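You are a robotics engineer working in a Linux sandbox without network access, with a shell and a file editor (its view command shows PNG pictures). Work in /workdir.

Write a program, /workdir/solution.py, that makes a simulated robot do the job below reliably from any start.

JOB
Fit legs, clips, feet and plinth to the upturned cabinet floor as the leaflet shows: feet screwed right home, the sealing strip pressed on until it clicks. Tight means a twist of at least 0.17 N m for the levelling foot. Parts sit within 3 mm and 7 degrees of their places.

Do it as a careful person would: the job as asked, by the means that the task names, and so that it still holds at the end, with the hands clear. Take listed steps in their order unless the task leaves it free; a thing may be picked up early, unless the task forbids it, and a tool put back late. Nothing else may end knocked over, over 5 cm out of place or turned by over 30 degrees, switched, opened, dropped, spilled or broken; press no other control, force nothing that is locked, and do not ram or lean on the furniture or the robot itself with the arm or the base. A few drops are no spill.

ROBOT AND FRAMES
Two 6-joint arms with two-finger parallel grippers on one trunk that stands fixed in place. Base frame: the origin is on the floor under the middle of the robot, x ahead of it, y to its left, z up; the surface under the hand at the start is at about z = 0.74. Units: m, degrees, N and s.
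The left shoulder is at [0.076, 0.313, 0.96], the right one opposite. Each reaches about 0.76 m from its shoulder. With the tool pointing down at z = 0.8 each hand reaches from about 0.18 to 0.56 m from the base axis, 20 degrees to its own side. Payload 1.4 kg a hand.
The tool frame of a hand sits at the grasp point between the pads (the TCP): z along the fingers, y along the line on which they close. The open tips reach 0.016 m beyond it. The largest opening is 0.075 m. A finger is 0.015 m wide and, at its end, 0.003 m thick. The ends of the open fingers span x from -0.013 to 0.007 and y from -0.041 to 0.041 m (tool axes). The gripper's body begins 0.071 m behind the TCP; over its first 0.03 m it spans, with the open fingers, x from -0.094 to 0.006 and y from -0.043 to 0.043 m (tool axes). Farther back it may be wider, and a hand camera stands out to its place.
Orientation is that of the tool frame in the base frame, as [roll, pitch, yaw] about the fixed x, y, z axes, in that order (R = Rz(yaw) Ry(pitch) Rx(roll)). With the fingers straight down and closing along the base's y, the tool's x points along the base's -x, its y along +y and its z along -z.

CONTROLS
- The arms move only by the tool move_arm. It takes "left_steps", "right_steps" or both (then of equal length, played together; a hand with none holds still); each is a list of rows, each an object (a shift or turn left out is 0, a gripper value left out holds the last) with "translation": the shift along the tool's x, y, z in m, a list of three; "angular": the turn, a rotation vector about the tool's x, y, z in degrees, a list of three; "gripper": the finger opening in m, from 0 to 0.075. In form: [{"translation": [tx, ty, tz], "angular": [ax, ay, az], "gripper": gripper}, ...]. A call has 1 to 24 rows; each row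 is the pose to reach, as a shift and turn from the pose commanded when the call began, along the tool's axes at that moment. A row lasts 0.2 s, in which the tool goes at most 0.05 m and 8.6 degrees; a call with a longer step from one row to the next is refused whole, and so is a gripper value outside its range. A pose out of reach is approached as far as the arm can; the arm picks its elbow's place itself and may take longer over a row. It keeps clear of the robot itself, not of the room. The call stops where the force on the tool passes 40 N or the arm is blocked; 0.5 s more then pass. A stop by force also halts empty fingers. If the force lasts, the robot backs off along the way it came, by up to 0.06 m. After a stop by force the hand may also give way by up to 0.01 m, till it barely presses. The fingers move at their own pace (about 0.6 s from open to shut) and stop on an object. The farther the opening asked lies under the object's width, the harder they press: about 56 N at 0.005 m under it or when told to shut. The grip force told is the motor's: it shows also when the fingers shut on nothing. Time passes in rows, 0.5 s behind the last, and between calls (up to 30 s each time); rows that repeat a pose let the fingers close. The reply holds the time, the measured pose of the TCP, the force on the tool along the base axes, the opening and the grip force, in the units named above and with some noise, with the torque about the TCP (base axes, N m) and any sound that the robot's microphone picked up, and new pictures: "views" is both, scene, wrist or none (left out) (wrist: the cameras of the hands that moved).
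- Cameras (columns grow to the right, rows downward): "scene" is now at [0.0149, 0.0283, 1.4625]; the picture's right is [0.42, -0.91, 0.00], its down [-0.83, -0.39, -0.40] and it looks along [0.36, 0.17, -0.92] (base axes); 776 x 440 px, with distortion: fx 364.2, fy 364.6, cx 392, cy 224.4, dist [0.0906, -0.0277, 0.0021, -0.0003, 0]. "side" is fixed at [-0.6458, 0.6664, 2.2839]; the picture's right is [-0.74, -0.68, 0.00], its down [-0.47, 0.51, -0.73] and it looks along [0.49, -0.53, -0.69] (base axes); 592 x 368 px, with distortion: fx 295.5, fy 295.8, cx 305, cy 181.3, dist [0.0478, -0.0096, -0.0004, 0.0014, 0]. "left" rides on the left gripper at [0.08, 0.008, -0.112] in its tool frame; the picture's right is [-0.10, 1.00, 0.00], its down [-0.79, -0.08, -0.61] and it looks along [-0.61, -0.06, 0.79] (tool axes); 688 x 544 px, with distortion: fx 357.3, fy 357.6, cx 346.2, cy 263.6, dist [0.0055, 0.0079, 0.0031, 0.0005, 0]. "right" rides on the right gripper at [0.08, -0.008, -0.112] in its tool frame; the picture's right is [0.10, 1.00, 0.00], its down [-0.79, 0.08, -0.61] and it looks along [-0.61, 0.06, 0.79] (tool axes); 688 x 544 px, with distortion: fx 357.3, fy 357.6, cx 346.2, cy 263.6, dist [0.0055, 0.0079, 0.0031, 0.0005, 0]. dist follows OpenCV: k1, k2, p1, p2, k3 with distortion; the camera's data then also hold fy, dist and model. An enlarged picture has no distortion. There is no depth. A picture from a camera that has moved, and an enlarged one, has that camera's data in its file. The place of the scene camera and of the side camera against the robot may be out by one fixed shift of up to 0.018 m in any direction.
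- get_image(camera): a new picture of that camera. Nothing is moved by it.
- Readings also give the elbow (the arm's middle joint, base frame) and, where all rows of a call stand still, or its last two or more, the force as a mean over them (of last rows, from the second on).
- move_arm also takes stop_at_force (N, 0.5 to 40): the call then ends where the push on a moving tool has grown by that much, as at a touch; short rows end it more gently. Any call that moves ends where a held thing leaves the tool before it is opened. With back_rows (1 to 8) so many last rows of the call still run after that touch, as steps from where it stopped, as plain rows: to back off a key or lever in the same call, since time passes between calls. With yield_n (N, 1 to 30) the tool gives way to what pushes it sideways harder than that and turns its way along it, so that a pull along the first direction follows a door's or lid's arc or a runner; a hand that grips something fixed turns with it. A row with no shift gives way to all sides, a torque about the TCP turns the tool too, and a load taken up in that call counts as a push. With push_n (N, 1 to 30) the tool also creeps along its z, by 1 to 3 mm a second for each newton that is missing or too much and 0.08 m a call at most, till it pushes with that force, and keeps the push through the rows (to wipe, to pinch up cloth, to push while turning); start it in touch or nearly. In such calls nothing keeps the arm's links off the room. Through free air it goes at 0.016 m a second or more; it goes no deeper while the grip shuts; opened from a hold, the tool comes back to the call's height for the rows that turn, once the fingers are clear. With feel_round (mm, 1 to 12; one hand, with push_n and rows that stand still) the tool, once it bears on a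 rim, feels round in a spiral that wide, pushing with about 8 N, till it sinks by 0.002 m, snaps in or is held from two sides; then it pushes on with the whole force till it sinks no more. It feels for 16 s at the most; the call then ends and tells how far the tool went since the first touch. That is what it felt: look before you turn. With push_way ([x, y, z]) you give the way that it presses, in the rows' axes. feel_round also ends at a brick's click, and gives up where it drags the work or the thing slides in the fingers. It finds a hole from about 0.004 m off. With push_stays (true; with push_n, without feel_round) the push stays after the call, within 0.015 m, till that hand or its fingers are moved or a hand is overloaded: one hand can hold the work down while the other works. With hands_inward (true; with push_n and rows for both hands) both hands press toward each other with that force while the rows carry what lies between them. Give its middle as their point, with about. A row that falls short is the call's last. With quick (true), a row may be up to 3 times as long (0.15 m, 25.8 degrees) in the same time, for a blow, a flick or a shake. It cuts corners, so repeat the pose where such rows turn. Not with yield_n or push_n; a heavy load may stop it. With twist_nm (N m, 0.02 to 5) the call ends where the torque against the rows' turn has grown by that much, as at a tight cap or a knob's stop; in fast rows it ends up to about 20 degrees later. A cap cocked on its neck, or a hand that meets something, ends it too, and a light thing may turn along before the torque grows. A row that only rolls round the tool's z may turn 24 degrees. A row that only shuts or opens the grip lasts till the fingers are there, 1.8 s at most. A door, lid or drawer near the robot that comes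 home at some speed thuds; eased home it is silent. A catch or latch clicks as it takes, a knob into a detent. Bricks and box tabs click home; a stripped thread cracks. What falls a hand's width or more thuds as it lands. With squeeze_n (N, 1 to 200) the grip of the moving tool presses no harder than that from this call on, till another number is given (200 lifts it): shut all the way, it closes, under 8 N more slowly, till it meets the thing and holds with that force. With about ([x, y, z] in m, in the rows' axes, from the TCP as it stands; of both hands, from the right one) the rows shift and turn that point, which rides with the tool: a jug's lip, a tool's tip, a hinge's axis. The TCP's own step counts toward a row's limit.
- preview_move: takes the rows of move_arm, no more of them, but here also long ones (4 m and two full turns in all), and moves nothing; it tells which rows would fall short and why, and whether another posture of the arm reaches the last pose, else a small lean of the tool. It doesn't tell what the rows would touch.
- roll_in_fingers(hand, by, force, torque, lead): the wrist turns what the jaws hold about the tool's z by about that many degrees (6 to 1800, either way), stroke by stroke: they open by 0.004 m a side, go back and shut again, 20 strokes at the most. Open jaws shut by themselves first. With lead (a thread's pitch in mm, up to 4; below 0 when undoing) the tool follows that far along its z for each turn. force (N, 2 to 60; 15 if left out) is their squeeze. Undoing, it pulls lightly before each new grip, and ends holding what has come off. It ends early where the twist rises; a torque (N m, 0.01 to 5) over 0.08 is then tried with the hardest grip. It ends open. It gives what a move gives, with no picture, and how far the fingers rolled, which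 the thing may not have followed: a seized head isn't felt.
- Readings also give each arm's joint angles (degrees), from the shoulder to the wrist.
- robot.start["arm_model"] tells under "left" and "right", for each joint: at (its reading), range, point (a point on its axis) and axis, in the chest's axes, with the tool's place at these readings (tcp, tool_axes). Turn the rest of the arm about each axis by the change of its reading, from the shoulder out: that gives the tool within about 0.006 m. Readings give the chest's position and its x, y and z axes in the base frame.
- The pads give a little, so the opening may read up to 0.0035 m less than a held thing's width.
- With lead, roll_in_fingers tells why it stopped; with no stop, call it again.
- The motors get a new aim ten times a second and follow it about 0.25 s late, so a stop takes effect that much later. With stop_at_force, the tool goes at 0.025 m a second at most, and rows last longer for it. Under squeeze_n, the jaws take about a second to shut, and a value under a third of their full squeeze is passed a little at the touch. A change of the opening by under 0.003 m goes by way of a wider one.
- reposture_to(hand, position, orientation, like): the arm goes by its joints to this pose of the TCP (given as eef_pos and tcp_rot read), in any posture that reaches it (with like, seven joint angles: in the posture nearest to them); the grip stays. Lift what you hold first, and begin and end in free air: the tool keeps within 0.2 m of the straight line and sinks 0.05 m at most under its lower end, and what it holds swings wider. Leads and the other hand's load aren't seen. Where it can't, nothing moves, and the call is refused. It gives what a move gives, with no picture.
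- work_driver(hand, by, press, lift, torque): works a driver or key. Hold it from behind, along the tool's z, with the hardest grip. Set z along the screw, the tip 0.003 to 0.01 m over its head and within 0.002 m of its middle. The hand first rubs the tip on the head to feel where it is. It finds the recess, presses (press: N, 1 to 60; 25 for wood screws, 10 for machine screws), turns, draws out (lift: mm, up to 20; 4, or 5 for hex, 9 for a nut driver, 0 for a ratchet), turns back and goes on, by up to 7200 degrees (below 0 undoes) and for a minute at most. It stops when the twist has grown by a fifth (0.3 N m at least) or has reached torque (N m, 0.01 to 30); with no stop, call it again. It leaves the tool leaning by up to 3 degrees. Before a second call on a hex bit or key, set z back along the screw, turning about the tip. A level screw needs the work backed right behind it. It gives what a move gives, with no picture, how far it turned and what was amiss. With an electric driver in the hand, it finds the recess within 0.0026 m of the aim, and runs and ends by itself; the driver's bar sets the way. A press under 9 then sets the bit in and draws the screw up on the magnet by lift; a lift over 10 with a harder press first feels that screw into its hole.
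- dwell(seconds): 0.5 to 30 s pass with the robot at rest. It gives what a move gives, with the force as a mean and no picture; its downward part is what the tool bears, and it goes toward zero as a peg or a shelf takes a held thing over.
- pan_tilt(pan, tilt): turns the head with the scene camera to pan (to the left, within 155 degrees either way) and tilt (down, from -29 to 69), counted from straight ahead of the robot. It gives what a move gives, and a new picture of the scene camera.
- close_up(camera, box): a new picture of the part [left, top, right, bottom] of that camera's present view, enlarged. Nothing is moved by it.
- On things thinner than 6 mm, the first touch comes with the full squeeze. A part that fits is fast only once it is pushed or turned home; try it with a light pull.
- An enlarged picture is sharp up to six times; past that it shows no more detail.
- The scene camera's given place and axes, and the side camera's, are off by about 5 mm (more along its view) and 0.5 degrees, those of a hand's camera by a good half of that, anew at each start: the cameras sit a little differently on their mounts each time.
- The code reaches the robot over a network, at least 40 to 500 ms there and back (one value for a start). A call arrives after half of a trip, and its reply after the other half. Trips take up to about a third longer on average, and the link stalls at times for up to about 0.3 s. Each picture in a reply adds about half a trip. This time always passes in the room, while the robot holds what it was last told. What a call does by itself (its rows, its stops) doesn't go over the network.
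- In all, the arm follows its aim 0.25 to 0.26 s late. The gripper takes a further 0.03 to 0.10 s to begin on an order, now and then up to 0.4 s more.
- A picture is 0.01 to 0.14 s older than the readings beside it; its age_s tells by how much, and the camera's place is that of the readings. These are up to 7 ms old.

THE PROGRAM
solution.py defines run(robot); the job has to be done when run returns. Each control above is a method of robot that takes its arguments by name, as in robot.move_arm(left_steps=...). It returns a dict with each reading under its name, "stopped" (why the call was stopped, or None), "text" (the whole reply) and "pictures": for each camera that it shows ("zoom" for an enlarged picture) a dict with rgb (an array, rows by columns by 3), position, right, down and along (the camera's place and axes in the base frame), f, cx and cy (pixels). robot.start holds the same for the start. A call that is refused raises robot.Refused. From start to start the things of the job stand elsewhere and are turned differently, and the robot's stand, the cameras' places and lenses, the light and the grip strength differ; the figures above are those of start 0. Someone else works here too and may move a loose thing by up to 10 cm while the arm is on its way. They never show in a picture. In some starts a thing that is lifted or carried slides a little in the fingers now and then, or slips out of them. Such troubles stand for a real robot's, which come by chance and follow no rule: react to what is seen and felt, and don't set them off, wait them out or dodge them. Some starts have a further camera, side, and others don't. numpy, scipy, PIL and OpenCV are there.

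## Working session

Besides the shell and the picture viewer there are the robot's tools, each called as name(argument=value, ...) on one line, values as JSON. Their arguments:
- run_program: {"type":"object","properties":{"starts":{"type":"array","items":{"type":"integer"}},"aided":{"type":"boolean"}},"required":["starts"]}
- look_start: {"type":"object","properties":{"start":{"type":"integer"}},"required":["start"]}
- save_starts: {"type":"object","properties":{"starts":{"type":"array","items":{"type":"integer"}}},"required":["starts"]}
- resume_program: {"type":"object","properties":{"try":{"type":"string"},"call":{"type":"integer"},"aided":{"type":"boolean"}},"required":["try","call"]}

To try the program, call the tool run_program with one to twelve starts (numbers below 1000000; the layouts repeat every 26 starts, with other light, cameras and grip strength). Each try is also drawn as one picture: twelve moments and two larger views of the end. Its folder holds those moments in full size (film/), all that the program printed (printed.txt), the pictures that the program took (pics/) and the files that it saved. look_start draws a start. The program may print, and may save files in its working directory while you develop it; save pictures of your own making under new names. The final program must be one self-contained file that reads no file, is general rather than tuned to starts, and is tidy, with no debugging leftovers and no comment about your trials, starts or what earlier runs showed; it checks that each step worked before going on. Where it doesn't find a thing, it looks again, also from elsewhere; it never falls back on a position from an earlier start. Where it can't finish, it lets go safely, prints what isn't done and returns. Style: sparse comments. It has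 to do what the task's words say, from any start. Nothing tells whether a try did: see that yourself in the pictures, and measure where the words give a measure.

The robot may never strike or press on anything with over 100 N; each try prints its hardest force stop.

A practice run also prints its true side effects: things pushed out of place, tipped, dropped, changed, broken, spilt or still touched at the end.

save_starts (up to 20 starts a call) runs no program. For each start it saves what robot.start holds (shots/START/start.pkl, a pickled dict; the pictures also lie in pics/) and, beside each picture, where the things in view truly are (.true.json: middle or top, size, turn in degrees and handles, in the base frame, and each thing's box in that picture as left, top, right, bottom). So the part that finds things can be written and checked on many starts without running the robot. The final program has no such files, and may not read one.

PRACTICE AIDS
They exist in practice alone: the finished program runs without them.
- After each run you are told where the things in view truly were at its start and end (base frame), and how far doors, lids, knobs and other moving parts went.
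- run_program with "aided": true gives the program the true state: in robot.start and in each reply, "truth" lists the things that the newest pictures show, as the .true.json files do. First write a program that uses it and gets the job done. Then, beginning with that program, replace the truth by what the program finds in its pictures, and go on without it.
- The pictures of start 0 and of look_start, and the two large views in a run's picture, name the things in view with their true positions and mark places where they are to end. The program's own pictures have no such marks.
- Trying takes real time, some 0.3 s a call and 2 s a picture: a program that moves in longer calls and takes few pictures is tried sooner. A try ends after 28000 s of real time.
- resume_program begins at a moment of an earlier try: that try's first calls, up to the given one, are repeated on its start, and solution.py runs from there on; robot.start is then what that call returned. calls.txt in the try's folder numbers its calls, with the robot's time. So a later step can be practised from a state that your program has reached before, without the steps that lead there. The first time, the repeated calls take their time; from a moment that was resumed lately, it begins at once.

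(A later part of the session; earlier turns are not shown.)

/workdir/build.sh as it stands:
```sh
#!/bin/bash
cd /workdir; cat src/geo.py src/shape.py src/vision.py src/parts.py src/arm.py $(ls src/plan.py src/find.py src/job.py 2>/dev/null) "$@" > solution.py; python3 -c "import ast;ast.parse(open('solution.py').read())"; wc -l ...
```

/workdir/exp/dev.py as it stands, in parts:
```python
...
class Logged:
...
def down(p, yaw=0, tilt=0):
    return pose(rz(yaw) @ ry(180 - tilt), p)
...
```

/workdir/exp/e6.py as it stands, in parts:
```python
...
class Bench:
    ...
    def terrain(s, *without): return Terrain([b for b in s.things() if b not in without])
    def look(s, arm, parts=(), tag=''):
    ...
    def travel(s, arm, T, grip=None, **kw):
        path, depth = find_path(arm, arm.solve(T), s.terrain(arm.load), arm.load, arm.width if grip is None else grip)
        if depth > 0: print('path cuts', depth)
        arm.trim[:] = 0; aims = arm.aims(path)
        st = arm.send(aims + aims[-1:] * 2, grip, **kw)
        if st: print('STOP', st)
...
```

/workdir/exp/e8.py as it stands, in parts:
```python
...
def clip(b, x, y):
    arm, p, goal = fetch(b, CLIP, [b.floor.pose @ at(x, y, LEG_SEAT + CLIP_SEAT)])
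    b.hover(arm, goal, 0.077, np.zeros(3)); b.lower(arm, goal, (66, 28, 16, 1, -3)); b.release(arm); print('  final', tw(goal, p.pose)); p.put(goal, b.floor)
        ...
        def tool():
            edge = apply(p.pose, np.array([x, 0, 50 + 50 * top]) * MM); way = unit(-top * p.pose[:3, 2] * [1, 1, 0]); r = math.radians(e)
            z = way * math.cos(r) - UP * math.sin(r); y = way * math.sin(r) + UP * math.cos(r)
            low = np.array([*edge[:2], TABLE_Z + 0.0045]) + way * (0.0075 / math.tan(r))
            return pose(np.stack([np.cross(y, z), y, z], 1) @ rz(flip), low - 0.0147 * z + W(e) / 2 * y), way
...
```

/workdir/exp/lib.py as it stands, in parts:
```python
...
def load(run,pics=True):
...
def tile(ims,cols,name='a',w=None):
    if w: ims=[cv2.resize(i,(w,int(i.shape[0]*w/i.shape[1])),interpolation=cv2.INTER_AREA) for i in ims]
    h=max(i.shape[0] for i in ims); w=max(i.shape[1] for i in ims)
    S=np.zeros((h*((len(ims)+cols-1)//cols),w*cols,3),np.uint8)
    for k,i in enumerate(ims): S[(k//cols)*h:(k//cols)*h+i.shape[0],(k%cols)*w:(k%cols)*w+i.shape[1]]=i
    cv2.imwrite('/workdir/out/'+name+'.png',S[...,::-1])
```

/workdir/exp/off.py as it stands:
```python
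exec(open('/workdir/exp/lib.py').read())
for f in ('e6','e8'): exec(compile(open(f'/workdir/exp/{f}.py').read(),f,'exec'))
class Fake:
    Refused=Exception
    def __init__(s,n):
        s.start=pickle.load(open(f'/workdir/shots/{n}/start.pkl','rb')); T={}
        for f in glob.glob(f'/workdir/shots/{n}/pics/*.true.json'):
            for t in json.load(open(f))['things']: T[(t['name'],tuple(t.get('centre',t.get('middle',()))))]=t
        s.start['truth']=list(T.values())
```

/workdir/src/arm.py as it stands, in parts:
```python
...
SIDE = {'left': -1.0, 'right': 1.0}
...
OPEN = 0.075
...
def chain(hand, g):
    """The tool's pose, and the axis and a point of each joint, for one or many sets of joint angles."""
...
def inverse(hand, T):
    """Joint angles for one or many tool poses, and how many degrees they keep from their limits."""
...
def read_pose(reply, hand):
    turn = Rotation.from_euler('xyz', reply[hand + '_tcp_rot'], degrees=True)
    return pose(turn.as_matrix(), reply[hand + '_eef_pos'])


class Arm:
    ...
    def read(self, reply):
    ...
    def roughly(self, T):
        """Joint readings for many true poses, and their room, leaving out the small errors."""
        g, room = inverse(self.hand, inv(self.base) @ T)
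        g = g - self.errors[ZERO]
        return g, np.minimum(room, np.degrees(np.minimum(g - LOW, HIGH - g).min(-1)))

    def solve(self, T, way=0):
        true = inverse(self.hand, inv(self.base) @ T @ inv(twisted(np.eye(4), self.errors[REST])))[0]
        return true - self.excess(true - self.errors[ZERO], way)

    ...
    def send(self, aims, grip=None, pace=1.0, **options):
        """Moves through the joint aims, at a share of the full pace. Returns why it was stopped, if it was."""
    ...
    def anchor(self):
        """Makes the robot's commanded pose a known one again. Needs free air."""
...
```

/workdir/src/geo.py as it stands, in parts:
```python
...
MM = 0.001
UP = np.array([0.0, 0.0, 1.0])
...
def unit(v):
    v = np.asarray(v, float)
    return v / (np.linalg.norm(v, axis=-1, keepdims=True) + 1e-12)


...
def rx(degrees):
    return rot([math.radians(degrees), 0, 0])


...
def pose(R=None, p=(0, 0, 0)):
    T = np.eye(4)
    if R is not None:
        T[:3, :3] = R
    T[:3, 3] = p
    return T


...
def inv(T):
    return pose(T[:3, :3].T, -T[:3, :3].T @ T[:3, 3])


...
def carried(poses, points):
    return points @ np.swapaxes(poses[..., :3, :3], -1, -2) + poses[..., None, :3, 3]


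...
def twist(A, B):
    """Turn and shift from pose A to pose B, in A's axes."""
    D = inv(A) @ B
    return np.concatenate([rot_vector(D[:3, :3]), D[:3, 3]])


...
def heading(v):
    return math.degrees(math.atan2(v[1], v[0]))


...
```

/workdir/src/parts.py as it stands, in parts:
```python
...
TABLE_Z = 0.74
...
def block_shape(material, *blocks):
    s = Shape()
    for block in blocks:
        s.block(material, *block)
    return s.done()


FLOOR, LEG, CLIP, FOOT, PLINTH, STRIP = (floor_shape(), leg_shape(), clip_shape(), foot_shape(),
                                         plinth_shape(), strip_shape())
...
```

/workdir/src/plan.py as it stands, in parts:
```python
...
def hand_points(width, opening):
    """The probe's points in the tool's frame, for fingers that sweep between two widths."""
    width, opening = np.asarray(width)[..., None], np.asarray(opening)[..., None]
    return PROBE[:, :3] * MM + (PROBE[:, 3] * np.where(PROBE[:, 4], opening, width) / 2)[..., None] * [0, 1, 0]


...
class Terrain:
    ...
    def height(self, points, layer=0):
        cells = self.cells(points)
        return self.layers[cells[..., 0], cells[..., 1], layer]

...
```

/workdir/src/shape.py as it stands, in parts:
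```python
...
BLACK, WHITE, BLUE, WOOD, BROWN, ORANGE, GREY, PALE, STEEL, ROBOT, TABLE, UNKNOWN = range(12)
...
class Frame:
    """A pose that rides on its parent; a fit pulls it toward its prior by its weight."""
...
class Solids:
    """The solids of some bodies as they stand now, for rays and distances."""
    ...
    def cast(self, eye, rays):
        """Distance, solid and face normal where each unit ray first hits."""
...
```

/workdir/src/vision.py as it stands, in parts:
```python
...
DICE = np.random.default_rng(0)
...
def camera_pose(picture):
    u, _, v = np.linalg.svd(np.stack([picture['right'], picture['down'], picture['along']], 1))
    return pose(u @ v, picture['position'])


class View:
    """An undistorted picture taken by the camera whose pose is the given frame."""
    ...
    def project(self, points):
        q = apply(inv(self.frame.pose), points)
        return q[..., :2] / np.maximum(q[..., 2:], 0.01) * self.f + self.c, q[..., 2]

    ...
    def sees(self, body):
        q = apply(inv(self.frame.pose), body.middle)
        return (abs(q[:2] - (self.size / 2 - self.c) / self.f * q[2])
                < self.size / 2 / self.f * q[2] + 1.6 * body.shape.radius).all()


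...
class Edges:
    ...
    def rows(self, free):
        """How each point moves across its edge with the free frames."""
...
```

```bash
cd /workdir && cat >> src/plan.py <<'EOF'


def viewpoint(arm, points, worth, distance, terrain, solids, clear=0.03):
    """A tool pose from which the hand's camera sees the most worth of these points, and which it sees."""
    count = 4000
    aims = points[DICE.choice(len(points), count, p=worth / worth.sum())]
    back = unit(UP + DICE.normal(size=(count, 3)) * [0.45, 0.45, 0])
    right = unit(np.cross(DICE.normal(size=(count, 3)), back))
    cameras = np.tile(np.eye(4), (count, 1, 1))
    cameras[:, :3, :3] = np.stack([right, np.cross(right, back), -back], -1) @ rx(-19)
    cameras[:, :3, 3] = aims + back * distance * DICE.uniform(0.85, 1.2, (count, 1))
    g, room = arm.roughly(cameras @ arm.tool.local)
    good = np.flatnonzero(room > 8)
    spots = carried(cameras[good] @ arm.tool.local, hand_points(OPEN, OPEN)[::2])
    good = good[(terrain.room(spots, clear) > -clear + 0.02) & (spots[..., 2].min(1) > TABLE_Z + 0.12)]
    if not len(good):
        return None, np.zeros(len(points), bool)
    q = carried(np.linalg.inv(cameras[good]), points)
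    u, v = q[..., 0] / np.maximum(q[..., 2], 0.01), q[..., 1] / np.maximum(q[..., 2], 0.01)
    seen = (abs(u) < 0.85) & (abs(v) < 0.62) & (v < -0.2 + 2 * np.maximum(abs(u) - 0.3, 0))
    sharp = np.minimum(distance / np.linalg.norm(q, axis=-1), 1) ** 2
    scores = (seen * sharp) @ worth / (1 + 0.1 * np.linalg.norm(g[good] - arm.goal, axis=1))
    options = []
    for i in np.argsort(-scores)[:25]:
        sight = points - cameras[good[i], :3, 3]
        open_view = seen[i] & (solids.cast(cameras[good[i], :3, 3], unit(sight))[0] > np.linalg.norm(sight, axis=1) - 0.01)
        options.append((scores[i] * (open_view @ worth) / (seen[i] @ worth + 1e-9), i, open_view))
    _, i, open_view = max(options, key=lambda option: option[0])
    return cameras[good[i]] @ arm.tool.local, open_view
EOF
cat > exp/e9.py <<'EOF'
REST_POSTURE = np.radians([0, -48, 70, 82, 0, 0])
def _run(robot):
    robot = Logged(robot); b = Bench(robot); x0, y0 = b.floor.pose[:2, 3]
    b.fixed = [Frame(np.eye(4), None, block_shape(UNKNOWN, ((x0/MM + 175, x0/MM + 380), (y0/MM - 310, y0/MM + 255), (740, 1010)), ((-150, 150), (-420, 420), (740, 895))))]
    for a in b.arms.values(): a.anchor(); print(a.send([REST_POSTURE] * 2)); a.goal = a.sent
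    r = robot.pan_tilt(pan=heading([x0, y0]) * 0.6, tilt=62); p = r['pictures']['scene']; v = View(p, Frame(camera_pose(p)))
    px = v.project(np.array([[x0 + a, y0 + c, z] for a in (-0.25, 0.3) for c in (-0.6, 0.62) for z in (0.74, 0.8)]))[0]
    lo, hi = np.maximum(px.min(0), 0), np.minimum(px.max(0), v.size - 1); print(v.f, lo, hi)
    size = v.size * max((hi - lo) / 1.9 / v.size)
    for k in itertools.product((0, 1), (0, 1)):
        a = np.clip(lo + np.array(k) * (hi - lo - size), 0, v.size - size - 1); robot.close_up(camera='scene', box=[int(t) for t in (*a, *(a + size))])
    grid = np.array([[x0 + a, y0 + c, 0.775] for a in np.arange(-0.22, 0.25, 0.04) for c in np.arange(-0.5, 0.58, 0.04)])
    ter = b.terrain(); sol = Solids([p for p in b.parts if p.shape is PLINTH and p.t['tilt'] < 20] + b.fixed); eye = v.frame.pose[:3, 3]
    hidden = sol.cast(eye, unit(grid - eye))[0] < np.linalg.norm(grid - eye, axis=1) - 0.01
    worth = (1 + 4 * hidden) * (ter.height(grid) < 0.85) * 1.0; mid = (abs(grid[:, 1] - y0) < 0.15) & (abs(grid[:, 0] - x0) < 0.15)
    for h in ('right', 'left'):
        a = b.arms[h]; own = (grid[:, 1] - y0) * SIDE[h] < -0.1
        for k in range(3):
            w = mid * 1.0 if k == 0 else worth * own
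            t = time.time(); T, seen = viewpoint(a, grid, w, 0.36, ter, sol); print(h, k, time.time() - t, (w @ seen) / w.sum())
            if k: worth = worth * np.where(seen, 0.1, 1)
            b.travel(a, T, views='wrist'); b.look(a, [], 'cal')
        a.send([REST_POSTURE]); a.goal = a.sent
    b.arms['left'].send([REST_POSTURE] * 2)
    for x, yaw, tilt in itertools.product((0.17, 0.19, 0.21, 0.24), (0, 90), (0,)) if abs(x0 - 0.346) < 0.01 and abs(y0 - 0.151) < 0.01 else ():
        a = b.arms['left']; a.send([a.solve(down([x, 0.1, 1.0], yaw - 45))] * 2); T0 = chain('left', a.sent)[0]; rows = []
        for z in np.linspace(1.0, 0.8, 11):
            st = twist(T0, down([x, 0.1, z], yaw)); rows.append({'translation': st[3:].tolist(), 'angular': np.degrees(st[:3]).tolist()})
        print(x, yaw, robot.preview_move(left_steps=rows)['text'][:600])
def run(robot):
    import contextlib
    with open('out.txt', 'w') as f, contextlib.redirect_stdout(f):
        try: _run(robot)
        except Exception: traceback.print_exc(file=f)
EOF
./build.sh exp/dev.py exp/e6.py exp/e9.py; python3 - <<'EOF'
exec(open('/workdir/exp/off.py').read())
b=Bench(Fake(7)); a=b.arms['right']; x0,y0=b.floor.pose[:2,3]
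grid = np.array([[x0 + a, y0 + c, 0.775] for a in np.arange(-0.22, 0.25, 0.04) for c in np.arange(-0.5, 0.58, 0.04)]); w=(grid[:,1]<y0-.1)*1.
t=time.time(); T,seen=viewpoint(a,grid,w,.36,b.terrain(),Solids(b.fixed)); print(time.time()-t,T,seen@w/w.sum(),np.degrees(a.solve(T)))
EOF
```

```text
1272 solution.py
0.03914952278137207 [[-0.82 -0.35  0.45  0.27]
 [-0.2   0.92  0.34 -0.18]
 [-0.53  0.19 -0.83  0.92]
 [ 0.    0.    0.    1.  ]] 0.4166666666666667 [ 23.98 -27.44 143.69  29.62  -7.21   8.54]
```

run_program(starts=[0,1,2,7,9,13,15,20,22,23,24,25], aided=true)

```text
start 0: the program ran to its end; ended at 29 s after 18 calls; force stops 0; side effects: none; picture: runs/014_start0/film.png
truly, at the start (base frame, m): cabinet floor middle [0.352, 0.265, 0.759], turned -88.0 degrees; cabinet leg middle [0.529, 0.561, 0.787], turned 120.0 degrees; plinth clip middle [0.212, 0.585, 0.762], turned -68.0 degrees; cabinet leg middle [0.469, 0.013, 0.799], turned -153.0 degrees; plinth clip middle [0.197, 0.08, 0.758], turned 91.0 degrees; cabinet leg middle [0.407, 0.442, 0.76], turned 108.0 degrees; cabinet leg middle [0.285, 0.043, 0.8], turned 146.0 degrees; plinth middle [0.32, 0.663, 0.802], turned -179.0 degrees; levelling foot middle [0.324, 0.725, 0.755], turned 2.0 degrees; levelling foot middle [0.355, -0.203, 0.755], turned 159.0 degrees; levelling foot middle [0.361, 0.6, 0.767], turned -4.0 degrees; levelling foot middle [0.203, 0.0, 0.767], turned 112.0 degrees; sealing strip middle [0.308, -0.14, 0.759], turned 1.0 degrees; parts board middle [0.307, -0.055, 0.755], turned -89.0 degrees; parts board middle [0.321, 0.581, 0.756], turned -89.0 degrees
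truly, at the end (base frame, m): cabinet floor middle [0.352, 0.265, 0.759], turned -88.0 degrees; cabinet leg middle [0.529, 0.561, 0.787], turned 120.0 degrees; plinth clip middle [0.212, 0.585, 0.762], turned -68.0 degrees; cabinet leg middle [0.469, 0.013, 0.799], turned -153.0 degrees; plinth clip middle [0.197, 0.08, 0.758], turned 91.0 degrees; cabinet leg middle [0.407, 0.442, 0.76], turned 108.0 degrees; cabinet leg middle [0.285, 0.043, 0.8], turned 146.0 degrees; plinth middle [0.32, 0.663, 0.802], turned -179.0 degrees; levelling foot middle [0.324, 0.725, 0.755], turned 2.0 degrees; levelling foot middle [0.355, -0.203, 0.755], turned 159.0 degrees; levelling foot middle [0.361, 0.6, 0.767], turned -4.0 degrees; levelling foot middle [0.203, 0.0, 0.767], turned 112.0 degrees; sealing strip middle [0.308, -0.14, 0.759], turned 1.0 degrees

start 1: the program ran to its end; ended at 46 s after 18 calls; force stops 0; side effects: none; picture: runs/014_start1/film.png
truly, at the start (base frame, m): cabinet floor middle [0.495, 0.16, 0.759], turned -90.0 degrees; cabinet leg middle [0.727, 0.413, 0.756], turned -7.0 degrees; plinth clip middle [0.386, 0.353, 0.762], turned 90.0 degrees; cabinet leg middle [0.59, -0.065, 0.801], turned -90.0 degrees; plinth clip middle [0.406, -0.14, 0.762], turned 6.0 degrees; cabinet leg middle [0.571, 0.461, 0.768], turned -47.0 degrees; cabinet leg middle [0.409, -0.008, 0.759], turned 110.0 degrees; plinth middle [0.457, 0.628, 0.8], turned 75.0 degrees; levelling foot middle [0.295, 0.466, 0.762], turned 68.0 degrees; levelling foot middle [0.294, -0.101, 0.762], turned -94.0 degrees; levelling foot middle [0.292, 0.232, 0.755], turned -86.0 degrees; levelling foot middle [0.5, -0.33, 0.755], turned -19.0 degrees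; sealing strip middle [0.501, -0.262, 0.759], turned 0.0 degrees; parts board middle [0.475, -0.15, 0.755], turned -90.0 degrees; parts board middle [0.475, 0.47, 0.756], turned -90.0 degrees
truly, at the end (base frame, m): cabinet floor middle [0.495, 0.16, 0.759], turned -90.0 degrees; cabinet leg middle [0.727, 0.413, 0.756], turned -7.0 degrees; plinth clip middle [0.386, 0.353, 0.762], turned 90.0 degrees; cabinet leg middle [0.59, -0.065, 0.801], turned -90.0 degrees; plinth clip middle [0.406, -0.14, 0.762], turned 6.0 degrees; cabinet leg middle [0.571, 0.461, 0.768], turned -47.0 degrees; cabinet leg middle [0.409, -0.008, 0.759], turned 110.0 degrees; plinth middle [0.457, 0.628, 0.8], turned 75.0 degrees; levelling foot middle [0.295, 0.466, 0.762], turned 68.0 degrees; levelling foot middle [0.294, -0.101, 0.762], turned -94.0 degrees; levelling foot middle [0.292, 0.232, 0.755], turned -86.0 degrees; levelling foot middle [0.5, -0.33, 0.755], turned -19.0 degrees; sealing strip middle [0.501, -0.262, 0.759], turned 0.0 degrees

start 2: the program ran to its end; ended at 41 s after 18 calls; force stops 0; side effects: none; picture: runs/014_start2/film.png
truly, at the start (base frame, m): cabinet floor middle [0.395, 0.26, 0.759], turned -90.0 degrees; cabinet leg middle [0.431, 0.436, 0.76], turned -89.0 degrees; plinth clip middle [0.223, 0.555, 0.762], turned -100.0 degrees; cabinet leg middle [0.442, -0.023, 0.768], turned -95.0 degrees; plinth clip middle [0.211, 0.084, 0.759], turned -26.0 degrees; cabinet leg middle [0.334, 0.608, 0.799], turned -151.0 degrees; cabinet leg middle [0.332, 0.068, 0.799], turned -153.0 degrees; plinth middle [0.415, 0.786, 0.754], turned 163.0 degrees; levelling foot middle [0.456, 0.596, 0.767], turned 142.0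 degrees; levelling foot middle [0.284, -0.078, 0.767], turned 103.0 degrees; levelling foot middle [0.262, 0.621, 0.767], turned 85.0 degrees; levelling foot middle [0.461, -0.194, 0.761], turned -81.0 degrees; sealing strip middle [0.375, -0.135, 0.759], turned 0.0 degrees; parts board middle [0.375, -0.05, 0.755], turned -90.0 degrees; parts board middle [0.377, 0.583, 0.756], turned -96.0 degrees
truly, at the end (base frame, m): cabinet floor middle [0.395, 0.26, 0.759], turned -90.0 degrees; cabinet leg middle [0.431, 0.436, 0.76], turned -89.0 degrees; plinth clip middle [0.223, 0.555, 0.762], turned -100.0 degrees; cabinet leg middle [0.442, -0.023, 0.768], turned -95.0 degrees; plinth clip middle [0.211, 0.084, 0.759], turned -26.0 degrees; cabinet leg middle [0.334, 0.608, 0.799], turned -151.0 degrees; cabinet leg middle [0.332, 0.068, 0.799], turned -153.0 degrees; plinth middle [0.415, 0.786, 0.754], turned 163.0 degrees; levelling foot middle [0.456, 0.596, 0.767], turned 142.0 degrees; levelling foot middle [0.284, -0.078, 0.767], turned 103.0 degrees; levelling foot middle [0.262, 0.621, 0.767], turned 85.0 degrees; levelling foot middle [0.461, -0.194, 0.761], turned -81.0 degrees; sealing strip middle [0.375, -0.135, 0.759], turned 0.0 degrees

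start 7: the program ran to its end; ended at 84 s after 35 calls; force stops 0; side effects: none; picture: runs/014_start7/film.png
truly, at the start (base frame, m): cabinet floor middle [0.346, 0.151, 0.759], turned -88.0 degrees; cabinet leg middle [0.433, 0.431, 0.768], turned 12.0 degrees; plinth clip middle [0.211, 0.364, 0.762], turned 131.0 degrees; cabinet leg middle [0.447, -0.127, 0.799], turned 162.0 degrees; plinth clip middle [0.28, -0.195, 0.762], turned -40.0 degrees; cabinet leg middle [0.283, 0.347, 0.799], turned 97.0 degrees; cabinet leg middle [0.308, -0.064, 0.799], turned 1.0 degrees; plinth middle [0.325, 0.552, 0.802], turned 180.0 degrees; levelling foot middle [0.563, 0.422, 0.755], turned 133.0 degrees; levelling foot middle [0.521, -0.121, 0.755], turned -76.0 degrees; levelling foot middle [0.316, 0.457, 0.767], turned -94.0 degrees; levelling foot middle [0.389, -0.311, 0.761], turned 75.0 degrees; sealing strip middle [0.343, -0.255, 0.759], turned 2.0 degrees; parts board middle [0.325, 0.47, 0.756], turned -90.0 degrees; parts board middle [0.34, -0.17, 0.755], turned -88.0 degrees
truly, at the end (base frame, m): cabinet floor middle [0.346, 0.151, 0.759], turned -88.0 degrees; cabinet leg middle [0.433, 0.431, 0.768], turned 12.0 degrees; plinth clip middle [0.211, 0.364, 0.762], turned 131.0 degrees; cabinet leg middle [0.447, -0.127, 0.799], turned 162.0 degrees; plinth clip middle [0.28, -0.195, 0.762], turned -40.0 degrees; cabinet leg middle [0.283, 0.347, 0.799], turned 97.0 degrees; cabinet leg middle [0.308, -0.064, 0.799], turned 1.0 degrees; plinth middle [0.325, 0.552, 0.802], turned 180.0 degrees; levelling foot middle [0.563, 0.422, 0.755], turned 133.0 degrees; levelling foot middle [0.521, -0.121, 0.755], turned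 -76.0 degrees; levelling foot middle [0.316, 0.457, 0.767], turned -94.0 degrees; levelling foot middle [0.389, -0.311, 0.761], turned 75.0 degrees; sealing strip middle [0.343, -0.255, 0.759], turned 2.0 degrees; parts board middle [0.34, -0.17, 0.755], turned -88.0 degrees; leaflet middle [0.629, 0.16, 0.873], turned -90.0 degrees

start 9: the program ran to its end; ended at 35 s after 18 calls; force stops 0; side effects: none; picture: runs/014_start9/film.png
truly, at the start (base frame, m): cabinet floor middle [0.405, 0.213, 0.759], turned 88.0 degrees; cabinet leg middle [0.477, 0.525, 0.799], turned -34.0 degrees; plinth clip middle [0.312, 0.433, 0.762], turned -85.0 degrees; cabinet leg middle [0.487, -0.06, 0.768], turned 56.0 degrees; plinth clip middle [0.362, -0.045, 0.762], turned -93.0 degrees; cabinet leg middle [0.392, 0.408, 0.799], turned -46.0 degrees; cabinet leg middle [0.408, 0.054, 0.77], turned -168.0 degrees; plinth middle [0.425, 0.602, 0.802], turned 180.0 degrees; levelling foot middle [0.391, 0.514, 0.767], turned -59.0 degrees; levelling foot middle [0.634, -0.12, 0.755], turned 0.0 degrees; levelling foot middle [0.385, 0.684, 0.755], turned -166.0 degrees; levelling foot middle [0.425, -0.247, 0.755], turned 68.0 degrees; sealing strip middle [0.443, -0.189, 0.759], turned 2.0 degrees; parts board middle [0.44, -0.104, 0.755], turned -88.0 degrees; parts board middle [0.425, 0.52, 0.756], turned -90.0 degrees
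truly, at the end (base frame, m): cabinet floor middle [0.405, 0.213, 0.759], turned 88.0 degrees; cabinet leg middle [0.477, 0.525, 0.799], turned -34.0 degrees; plinth clip middle [0.312, 0.433, 0.762], turned -85.0 degrees; cabinet leg middle [0.487, -0.06, 0.768], turned 56.0 degrees; plinth clip middle [0.362, -0.045, 0.762], turned -93.0 degrees; cabinet leg middle [0.392, 0.408, 0.799], turned -46.0 degrees; cabinet leg middle [0.408, 0.054, 0.77], turned -168.0 degrees; plinth middle [0.425, 0.602, 0.802], turned 180.0 degrees; levelling foot middle [0.391, 0.514, 0.767], turned -59.0 degrees; levelling foot middle [0.634, -0.12, 0.755], turned 0.0 degrees; levelling foot middle [0.385, 0.684, 0.755], turned -166.0 degrees; levelling foot middle [0.425, -0.247, 0.755], turned 68.0 degrees; sealing strip middle [0.443, -0.189, 0.759], turned 2.0 degrees

start 13: the program ran to its end; ended at 32 s after 18 calls; force stops 0; side effects: none; picture: runs/014_start13/film.png
truly, at the start (base frame, m): cabinet floor middle [0.447, 0.171, 0.759], turned -92.0 degrees; cabinet leg middle [0.639, 0.419, 0.787], turned 168.0 degrees; plinth clip middle [0.361, 0.429, 0.762], turned 94.0 degrees; cabinet leg middle [0.612, -0.082, 0.787], turned 102.0 degrees; plinth clip middle [0.337, -0.121, 0.762], turned 162.0 degrees; cabinet leg middle [0.492, 0.449, 0.771], turned 92.0 degrees; cabinet leg middle [0.472, -0.067, 0.784], turned 78.0 degrees; plinth middle [0.518, 0.6, 0.802], turned 175.0 degrees; levelling foot middle [0.492, 0.491, 0.767], turned 172.0 degrees; levelling foot middle [0.314, -0.249, 0.767], turned -132.0 degrees; levelling foot middle [0.408, 0.497, 0.767], turned -17.0 degrees; levelling foot middle [0.364, -0.034, 0.767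], turned -12.0 degrees; sealing strip middle [0.512, -0.252, 0.759], turned 19.0 degrees; parts board middle [0.425, -0.15, 0.755], turned -90.0 degrees; parts board middle [0.433, 0.493, 0.756], turned -92.0 degrees
truly, at the end (base frame, m): cabinet floor middle [0.447, 0.171, 0.759], turned -92.0 degrees; cabinet leg middle [0.639, 0.419, 0.787], turned 168.0 degrees; plinth clip middle [0.361, 0.429, 0.762], turned 94.0 degrees; cabinet leg middle [0.612, -0.082, 0.787], turned 102.0 degrees; plinth clip middle [0.337, -0.121, 0.762], turned 162.0 degrees; cabinet leg middle [0.492, 0.449, 0.771], turned 92.0 degrees; cabinet leg middle [0.472, -0.067, 0.784], turned 78.0 degrees; plinth middle [0.518, 0.6, 0.802], turned 175.0 degrees; levelling foot middle [0.492, 0.491, 0.767], turned 172.0 degrees; levelling foot middle [0.314, -0.249, 0.767], turned -132.0 degrees; levelling foot middle [0.408, 0.497, 0.767], turned -17.0 degrees; levelling foot middle [0.364, -0.034, 0.767], turned -12.0 degrees; sealing strip middle [0.512, -0.252, 0.759], turned 19.0 degrees

start 15: the program ran to its end; ended at 43 s after 19 calls; force stops 0; side effects: none; picture: runs/014_start15/film.png
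truly, at the start (base frame, m): cabinet floor middle [0.439, 0.095, 0.759], turned -174.0 degrees; cabinet leg middle [0.585, 0.31, 0.799], turned -136.0 degrees; plinth clip middle [0.313, 0.388, 0.762], turned -46.0 degrees; cabinet leg middle [0.668, -0.128, 0.756], turned 89.0 degrees; plinth clip middle [0.369, -0.205, 0.762], turned -87.0 degrees; cabinet leg middle [0.461, 0.249, 0.767], turned 76.0 degrees; cabinet leg middle [0.395, -0.14, 0.799], turned -108.0 degrees; plinth middle [0.412, 0.615, 0.754], turned 5.0 degrees; levelling foot middle [0.607, 0.47, 0.762], turned 100.0 degrees; levelling foot middle [0.619, -0.192, 0.762], turned 136.0 degrees; levelling foot middle [0.485, 0.316, 0.767], turned 0.0 degrees; levelling foot middle [0.509, -0.202, 0.767], turned -35.0 degrees; sealing strip middle [0.414, -0.389, 0.747], turned -5.0 degrees; parts board middle [0.422, -0.211, 0.755], turned -91.0 degrees; parts board middle [0.425, 0.42, 0.756], turned -90.0 degrees
truly, at the end (base frame, m): cabinet floor middle [0.439, 0.095, 0.759], turned -174.0 degrees; cabinet leg middle [0.585, 0.31, 0.799], turned -136.0 degrees; plinth clip middle [0.313, 0.388, 0.762], turned -46.0 degrees; cabinet leg middle [0.668, -0.128, 0.756], turned 89.0 degrees; plinth clip middle [0.369, -0.205, 0.762], turned -87.0 degrees; cabinet leg middle [0.461, 0.249, 0.767], turned 76.0 degrees; cabinet leg middle [0.395, -0.14, 0.799], turned -108.0 degrees; plinth middle [0.412, 0.615, 0.754], turned 5.0 degrees; levelling foot middle [0.607, 0.47, 0.762], turned 100.0 degrees; levelling foot middle [0.619, -0.192, 0.762], turned 136.0 degrees; levelling foot middle [0.485, 0.316, 0.767], turned 0.0 degrees; levelling foot middle [0.509, -0.202, 0.767], turned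 -35.0 degrees; sealing strip middle [0.414, -0.389, 0.747], turned -5.0 degrees

start 20: the program ran to its end; ended at 43 s after 19 calls; force stops 0; side effects: none; picture: runs/014_start20/film.png
truly, at the start (base frame, m): cabinet floor middle [0.395, 0.21, 0.759], turned -90.0 degrees; cabinet leg middle [0.485, 0.418, 0.801], turned -92.0 degrees; plinth clip middle [0.252, 0.493, 0.762], turned 67.0 degrees; cabinet leg middle [0.524, -0.013, 0.799], turned -113.0 degrees; plinth clip middle [0.258, -0.096, 0.762], turned 100.0 degrees; cabinet leg middle [0.447, 0.421, 0.799], turned 3.0 degrees; cabinet leg middle [0.332, 0.017, 0.799], turned 146.0 degrees; plinth middle [0.38, 0.57, 0.802], turned 2.0 degrees; levelling foot middle [0.512, 0.496, 0.767], turned 90.0 degrees; levelling foot middle [0.241, -0.007, 0.767], turned 132.0 degrees; levelling foot middle [0.205, 0.286, 0.755], turned -64.0 degrees; levelling foot middle [0.333, -0.078, 0.767], turned 113.0 degrees; sealing strip middle [0.373, -0.227, 0.758], turned 36.0 degrees; parts board middle [0.363, -0.098, 0.755], turned -88.0 degrees; leaflet middle [0.676, 0.235, 0.873], turned -92.0 degrees; parts board middle [0.372, 0.506, 0.756], turned -92.0 degrees
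truly, at the end (base frame, m): cabinet floor middle [0.395, 0.21, 0.759], turned -90.0 degrees; cabinet leg middle [0.485, 0.418, 0.801], turned -92.0 degrees; plinth clip middle [0.252, 0.493, 0.762], turned 67.0 degrees; cabinet leg middle [0.524, -0.013, 0.799], turned -113.0 degrees; plinth clip middle [0.258, -0.096, 0.762], turned 100.0 degrees; cabinet leg middle [0.447, 0.421, 0.799], turned 3.0 degrees; cabinet leg middle [0.332, 0.017, 0.799], turned 146.0 degrees; plinth middle [0.38, 0.57, 0.802], turned 2.0 degrees; levelling foot middle [0.512, 0.496, 0.767], turned 90.0 degrees; levelling foot middle [0.241, -0.007, 0.767], turned 132.0 degrees; levelling foot middle [0.205, 0.286, 0.755], turned -64.0 degrees; levelling foot middle [0.333, -0.078, 0.767], turned 113.0 degrees; sealing strip middle [0.373, -0.227, 0.758], turned 36.0 degrees

start 22: the program ran to its end; ended at 30 s after 18 calls; force stops 0; side effects: none; picture: runs/014_start22/film.png
truly, at the start (base frame, m): cabinet floor middle [0.475, 0.194, 0.759], turned 171.0 degrees; cabinet leg middle [0.617, 0.43, 0.799], turned 142.0 degrees; plinth clip middle [0.314, 0.403, 0.762], turned -1.0 degrees; cabinet leg middle [0.59, -0.065, 0.801], turned -90.0 degrees; plinth clip middle [0.38, -0.106, 0.762], turned 0.0 degrees; cabinet leg middle [0.455, 0.533, 0.799], turned -127.0 degrees; cabinet leg middle [0.495, -0.065, 0.801], turned -90.0 degrees; plinth middle [0.455, 0.588, 0.802], turned 179.0 degrees; levelling foot middle [0.522, 0.423, 0.767], turned 143.0 degrees; levelling foot middle [0.294, -0.015, 0.761], turned 49.0 degrees; levelling foot middle [0.495, 0.655, 0.755], turned -134.0 degrees; levelling foot middle [0.676, -0.104, 0.755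], turned 119.0 degrees; sealing strip middle [0.4, -0.25, 0.759], turned -149.0 degrees; parts board middle [0.475, -0.15, 0.755], turned -90.0 degrees; parts board middle [0.454, 0.506, 0.756], turned -91.0 degrees
truly, at the end (base frame, m): cabinet floor middle [0.475, 0.194, 0.759], turned 171.0 degrees; cabinet leg middle [0.617, 0.43, 0.799], turned 142.0 degrees; plinth clip middle [0.314, 0.403, 0.762], turned -1.0 degrees; cabinet leg middle [0.59, -0.065, 0.801], turned -90.0 degrees; plinth clip middle [0.38, -0.106, 0.762], turned 0.0 degrees; cabinet leg middle [0.455, 0.533, 0.799], turned -127.0 degrees; cabinet leg middle [0.495, -0.065, 0.801], turned -90.0 degrees; plinth middle [0.455, 0.588, 0.802], turned 179.0 degrees; levelling foot middle [0.522, 0.423, 0.767], turned 143.0 degrees; levelling foot middle [0.294, -0.015, 0.761], turned 49.0 degrees; levelling foot middle [0.676, -0.104, 0.755], turned 119.0 degrees; sealing strip middle [0.4, -0.25, 0.759], turned -149.0 degrees

start 23: the program ran to its end; ended at 42 s after 19 calls; force stops 0; side effects: none; picture: runs/014_start23/film.png
truly, at the start (base frame, m): cabinet floor middle [0.364, 0.158, 0.759], turned -89.0 degrees; cabinet leg middle [0.556, 0.502, 0.756], turned 55.0 degrees; plinth clip middle [0.198, 0.425, 0.762], turned -60.0 degrees; cabinet leg middle [0.44, -0.065, 0.801], turned -90.0 degrees; plinth clip middle [0.204, -0.046, 0.762], turned -31.0 degrees; cabinet leg middle [0.298, 0.421, 0.8], turned 132.0 degrees; cabinet leg middle [0.345, 0.006, 0.771], turned 1.0 degrees; plinth middle [0.345, 0.577, 0.802], turned 171.0 degrees; levelling foot middle [0.384, 0.632, 0.761], turned 90.0 degrees; levelling foot middle [0.302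, -0.151, 0.767], turned 9.0 degrees; levelling foot middle [0.39, 0.472, 0.767], turned 33.0 degrees; levelling foot middle [0.271, -0.039, 0.767], turned -90.0 degrees; sealing strip middle [0.347, -0.259, 0.759], turned -14.0 degrees; parts board middle [0.325, -0.15, 0.755], turned -90.0 degrees; parts board middle [0.332, 0.496, 0.756], turned -99.0 degrees
truly, at the end (base frame, m): cabinet floor middle [0.364, 0.158, 0.759], turned -89.0 degrees; cabinet leg middle [0.556, 0.502, 0.756], turned 55.0 degrees; plinth clip middle [0.198, 0.425, 0.762], turned -60.0 degrees; cabinet leg middle [0.44, -0.065, 0.801], turned -90.0 degrees; plinth clip middle [0.204, -0.046, 0.762], turned -31.0 degrees; cabinet leg middle [0.26, 0.464, 0.768], turned -47.0 degrees; cabinet leg middle [0.345, 0.006, 0.771], turned 1.0 degrees; plinth middle [0.345, 0.577, 0.802], turned 171.0 degrees; levelling foot middle [0.384, 0.632, 0.761], turned 90.0 degrees; levelling foot middle [0.302, -0.151, 0.767], turned 9.0 degrees; levelling foot middle [0.39, 0.472, 0.767], turned 33.0 degrees; levelling foot middle [0.271, -0.039, 0.767], turned -90.0 degrees; sealing strip middle [0.347, -0.259, 0.759], turned -14.0 degrees

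start 24: the program ran to its end; ended at 48 s after 20 calls; force stops 0; side effects: none; picture: runs/014_start24/film.png
truly, at the start (base frame, m): cabinet floor middle [0.345, 0.26, 0.759], turned -90.0 degrees; cabinet leg middle [0.398, 0.417, 0.772], turned 87.0 degrees; plinth clip middle [0.202, 0.581, 0.762], turned -17.0 degrees; cabinet leg middle [0.392, 0.067, 0.799], turned -60.0 degrees; plinth clip middle [0.185, 0.016, 0.762], turned 15.0 degrees; cabinet leg middle [0.25, 0.47, 0.768], turned -64.0 degrees; cabinet leg middle [0.285, 0.003, 0.799], turned 145.0 degrees; plinth middle [0.325, 0.652, 0.802], turned 180.0 degrees; levelling foot middle [0.52, 0.59, 0.755], turned 129.0 degrees; levelling foot middle [0.477, 0.016, 0.767], turned -165.0 degrees; levelling foot middle [0.325, 0.744, 0.755], turned -150.0 degrees; levelling foot middle [0.295, -0.213, 0.755], turned -70.0 degrees; sealing strip middle [0.261, -0.124, 0.759], turned -176.0 degrees; parts board middle [0.315, -0.054, 0.755], turned -90.0 degrees; parts board middle [0.325, 0.57, 0.756], turned -90.0 degrees
truly, at the end (base frame, m): cabinet floor middle [0.345, 0.26, 0.759], turned -90.0 degrees; cabinet leg middle [0.398, 0.417, 0.772], turned 87.0 degrees; plinth clip middle [0.202, 0.581, 0.762], turned -17.0 degrees; cabinet leg middle [0.392, 0.067, 0.799], turned -60.0 degrees; plinth clip middle [0.185, 0.016, 0.762], turned 15.0 degrees; cabinet leg middle [0.25, 0.47, 0.768], turned -64.0 degrees; cabinet leg middle [0.285, 0.003, 0.799], turned 145.0 degrees; plinth middle [0.325, 0.652, 0.802], turned 180.0 degrees; levelling foot middle [0.52, 0.59, 0.755], turned 129.0 degrees; levelling foot middle [0.477, 0.016, 0.767], turned -165.0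 degrees; levelling foot middle [0.325, 0.744, 0.755], turned -150.0 degrees; levelling foot middle [0.295, -0.213, 0.755], turned -70.0 degrees; sealing strip middle [0.261, -0.124, 0.759], turned -176.0 degrees

start 25: the program ran to its end; ended at 45 s after 19 calls; force stops 0; side effects: none; picture: runs/014_start25/film.png
truly, at the start (base frame, m): cabinet floor middle [0.509, 0.255, 0.759], turned -92.0 degrees; cabinet leg middle [0.66, 0.41, 0.765], turned -163.0 degrees; plinth clip middle [0.337, 0.495, 0.762], turned 16.0 degrees; cabinet leg middle [0.578, 0.038, 0.801], turned -91.0 degrees; plinth clip middle [0.267, 0.044, 0.75], turned 90.0 degrees; cabinet leg middle [0.4, 0.426, 0.759], turned -77.0 degrees; cabinet leg middle [0.391, 0.013, 0.799], turned -104.0 degrees; plinth middle [0.492, 0.774, 0.754], turned 1.0 degrees; levelling foot middle [0.626, 0.546, 0.767], turned -85.0 degrees; levelling foot middle [0.625, -0.097, 0.767], turned -42.0 degrees; levelling foot middle [0.362, 0.608, 0.767], turned -3.0 degrees; levelling foot middle [0.523, -0.207, 0.755], turned -32.0 degrees; sealing strip middle [0.415, -0.112, 0.759], turned 176.0 degrees; parts board middle [0.462, -0.046, 0.755], turned -91.0 degrees; parts board middle [0.485, 0.574, 0.756], turned -89.0 degrees
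truly, at the end (base frame, m): cabinet floor middle [0.509, 0.255, 0.759], turned -92.0 degrees; cabinet leg middle [0.66, 0.41, 0.765], turned -163.0 degrees; plinth clip middle [0.337, 0.495, 0.762], turned 16.0 degrees; cabinet leg middle [0.578, 0.038, 0.801], turned -91.0 degrees; plinth clip middle [0.267, 0.044, 0.75], turned 90.0 degrees; cabinet leg middle [0.4, 0.426, 0.759], turned -77.0 degrees; cabinet leg middle [0.391, 0.013, 0.799], turned -104.0 degrees; plinth middle [0.492, 0.774, 0.754], turned 1.0 degrees; levelling foot middle [0.626, 0.546, 0.767], turned -85.0 degrees; levelling foot middle [0.625, -0.097, 0.767], turned -42.0 degrees; levelling foot middle [0.362, 0.608, 0.767], turned -3.0 degrees; levelling foot middle [0.523, -0.207, 0.755], turned -32.0 degrees; sealing strip middle [0.415, -0.112, 0.759], turned 176.0 degrees
```

```bash
cd /workdir; grep -l "STOP\|cuts\|Trace" runs/014*/out.txt; grep -h "STOP\|cuts" runs/014*/out.txt | cut -c1-150; grep -c "sup 0.[0-5]" runs/014*/out.txt | tr '\n' ' '; echo; cut -c1-130 runs/014_start23/out.txt; tail -n 30 runs/014_start7/out.txt | grep -v look | cut -c1-420 | tail -9
cat > exp/t6.py <<'EOF'
exec(open('/workdir/exp/lib.py').read())
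L=load('014_start23')
for e in L[1:]:
    if e['call']=='move_arm':
        h='left' if 'left_steps' in e['kw'] else 'right'; print(h,len(e['kw'][h+'_steps']),e['t'],np.round(e[h+'_eef_pos'],2),np.degrees(inverse(h,read_pose(e,h))[0]).round(),e['stopped'],[t['centre'] for t in e.get('truth',[]) if t['name']=='cabinet leg' and abs(t['centre'][1]-.44)<.03])
EOF
python3 exp/t6.py
```

```text
runs/014_start1/out.txt
runs/014_start15/out.txt
STOP stopped in row 6 (right hand): the arm was blocked (forearm on something outside); the commanded pose is now the measured one
STOP stopped in row 8 (left hand): the arm was blocked; the commanded pose is now the measured one
runs/014_start0/out.txt:3 runs/014_start1/out.txt:0 runs/014_start13/out.txt:3 runs/014_start15/out.txt:0 runs/014_start2/out.txt:0 runs/014_start20/out.txt:0 runs/014_start22/out.txt:3 runs/014_start23/out.txt:0 runs/014_start24/out.txt:0 runs/014_start25/out.txt:1 runs/014_start7/out.txt:0 runs/014_start9/out.txt:3 
None
None
[343.7 344.1] [48.32 83.06] [669.77 424.78]
right 0 0.03345298767089844 0.609375
 look cal sup 0.95 281 cam [-2.17 -0.66  3.05 10.1  -1.4   2.39] floor [0.   0.01 0.01]
right 1 0.027795791625976562 0.5321100917431193
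 look cal sup 0.85 273 cam [-0.07 -0.33  0.41  1.24 -0.25 -1.45] floor [-0.02  0.   -0.04]
right 2 0.02070903778076172 0.6161971830985915
 look cal sup 0.91 173 cam [-0.12  0.1   0.   -3.36  0.6   0.47] floor [ 0.01 -0.05  0.  ]
left 0 0.04823040962219238 0.609375
 look cal sup 0.95 171 cam [ 1.67 -1.44  1.   -0.04  2.32 -7.16] floor [ 0.01  0.04 -0.03]
left 1 0.02138042449951172 0.5728438228438227
 look cal sup 1.00 37 cam [ 0.11 -1.   -0.11 -2.43  0.01 -0.23] floor [0. 0. 0.]
left 2 0.020313739776611328 0.5137736076025502
 look cal sup 0.78 301 cam [-0.45 -0.06 -0.28 -0.38 -3.23  0.79] floor [-0.03 -0.03 -0.04]
left 2 0.02279376983642578 0.41531100478468896
0.17 0 left hand would fall short: row 8, 9, 10, 11 (row 8: the arm would meet the robot's body; short by 0.015 m and 0.0 degrees; no clear posture reaches the last pose from here)
0.17 90 left hand would fall short: row 1, 2, 3, 4, 5, 6, 7, 8, 9, 10, 11 (row 1: joint 6 at its end (1 is at the shoulder); short by 0.008 m and 25.0 degrees; no clear posture reaches the last pose from here)
0.19 0 every row is in reach
0.19 90 left hand would fall short: row 1, 2, 3, 4, 5, 6, 7, 8, 9, 10, 11 (row 1: joint 6 at its end (1 is at the shoulder); short by 0.006 m and 20.0 degrees; no clear posture reaches the last pose from here)
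0.21 0 every row is in reach
0.21 90 left hand would fall short: row 1, 2, 3, 4, 5, 6, 7, 8, 9, 10, 11 (row 1: joint 6 at its end (1 is at the shoulder); short by 0.005 m and 17.0 degrees; no clear posture reaches the last pose from here; it does with the tool turned by [-21.0, 21.0, 0.0] degrees about the base axes)
0.24 0 every row is in reach
0.24 90 left hand would fall short: row 1, 2, 3, 4, 5, 6, 7, 8, 9, 10, 11 (row 1: joint 6 at its end (1 is at the shoulder); short by 0.003 m and 12.0 degrees; no clear posture reaches the last pose from here; it does with the tool turned by [-30.0, 0.0, 0.0] degrees about the base axes)
left 12 4.0 [0.19 0.32 1.25] [  8. -40.  74.  82.   2.   6.] None [[0.298, 0.421, 0.8]]
right 11 7.6 [ 0.15 -0.3   1.29] [-180.  -15.   76.  196.    0. -179.] None [[0.298, 0.421, 0.8]]
right 18 13.9 [0.28 0.07 0.92] [ 60.  16. 105.  27.  13.  39.] None [[0.298, 0.421, 0.8]]
right 7 16.2 [ 0.25 -0.1   0.98] [49.  7. 98. 74. 10. 27.] None [[0.298, 0.421, 0.8]]
right 11 19.2 [ 0.28 -0.14  0.98] [ 21.  -1. 109.  69. -13.  62.] None [[0.298, 0.421, 0.8]]
right 12 22.4 [ 0.15 -0.3   1.29] [-178.  -15.   76.  196.   -1. -178.] None [[0.298, 0.421, 0.8]]
left 21 27.2 [0.39 0.26 0.88] [ 15.  20. 117.  45.  33. -86.] None [[0.298, 0.421, 0.8]]
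left 20 32.1 [0.28 0.55 0.9 ] [ 27.  20. 110.  51. -33.  61.] None [[0.26, 0.464, 0.768]]
left 4 33.5 [0.28 0.58 0.92] [ 28.  20. 110.  52. -40.  78.] None [[0.26, 0.464, 0.768]]
left 11 36.5 [0.22 0.59 0.88] [ 62.  27.  94.  73.  18. 103.] None [[0.26, 0.464, 0.768]]
left 16 40.5 [0.2  0.32 1.26] [  9. -40.  74.  81.   3.   7.] None [[0.26, 0.464, 0.768]]
left 2 41.5 [0.19 0.32 1.26] [  1. -41.  75.  81.  -4.   3.] None [[0.26, 0.464, 0.768]]
```

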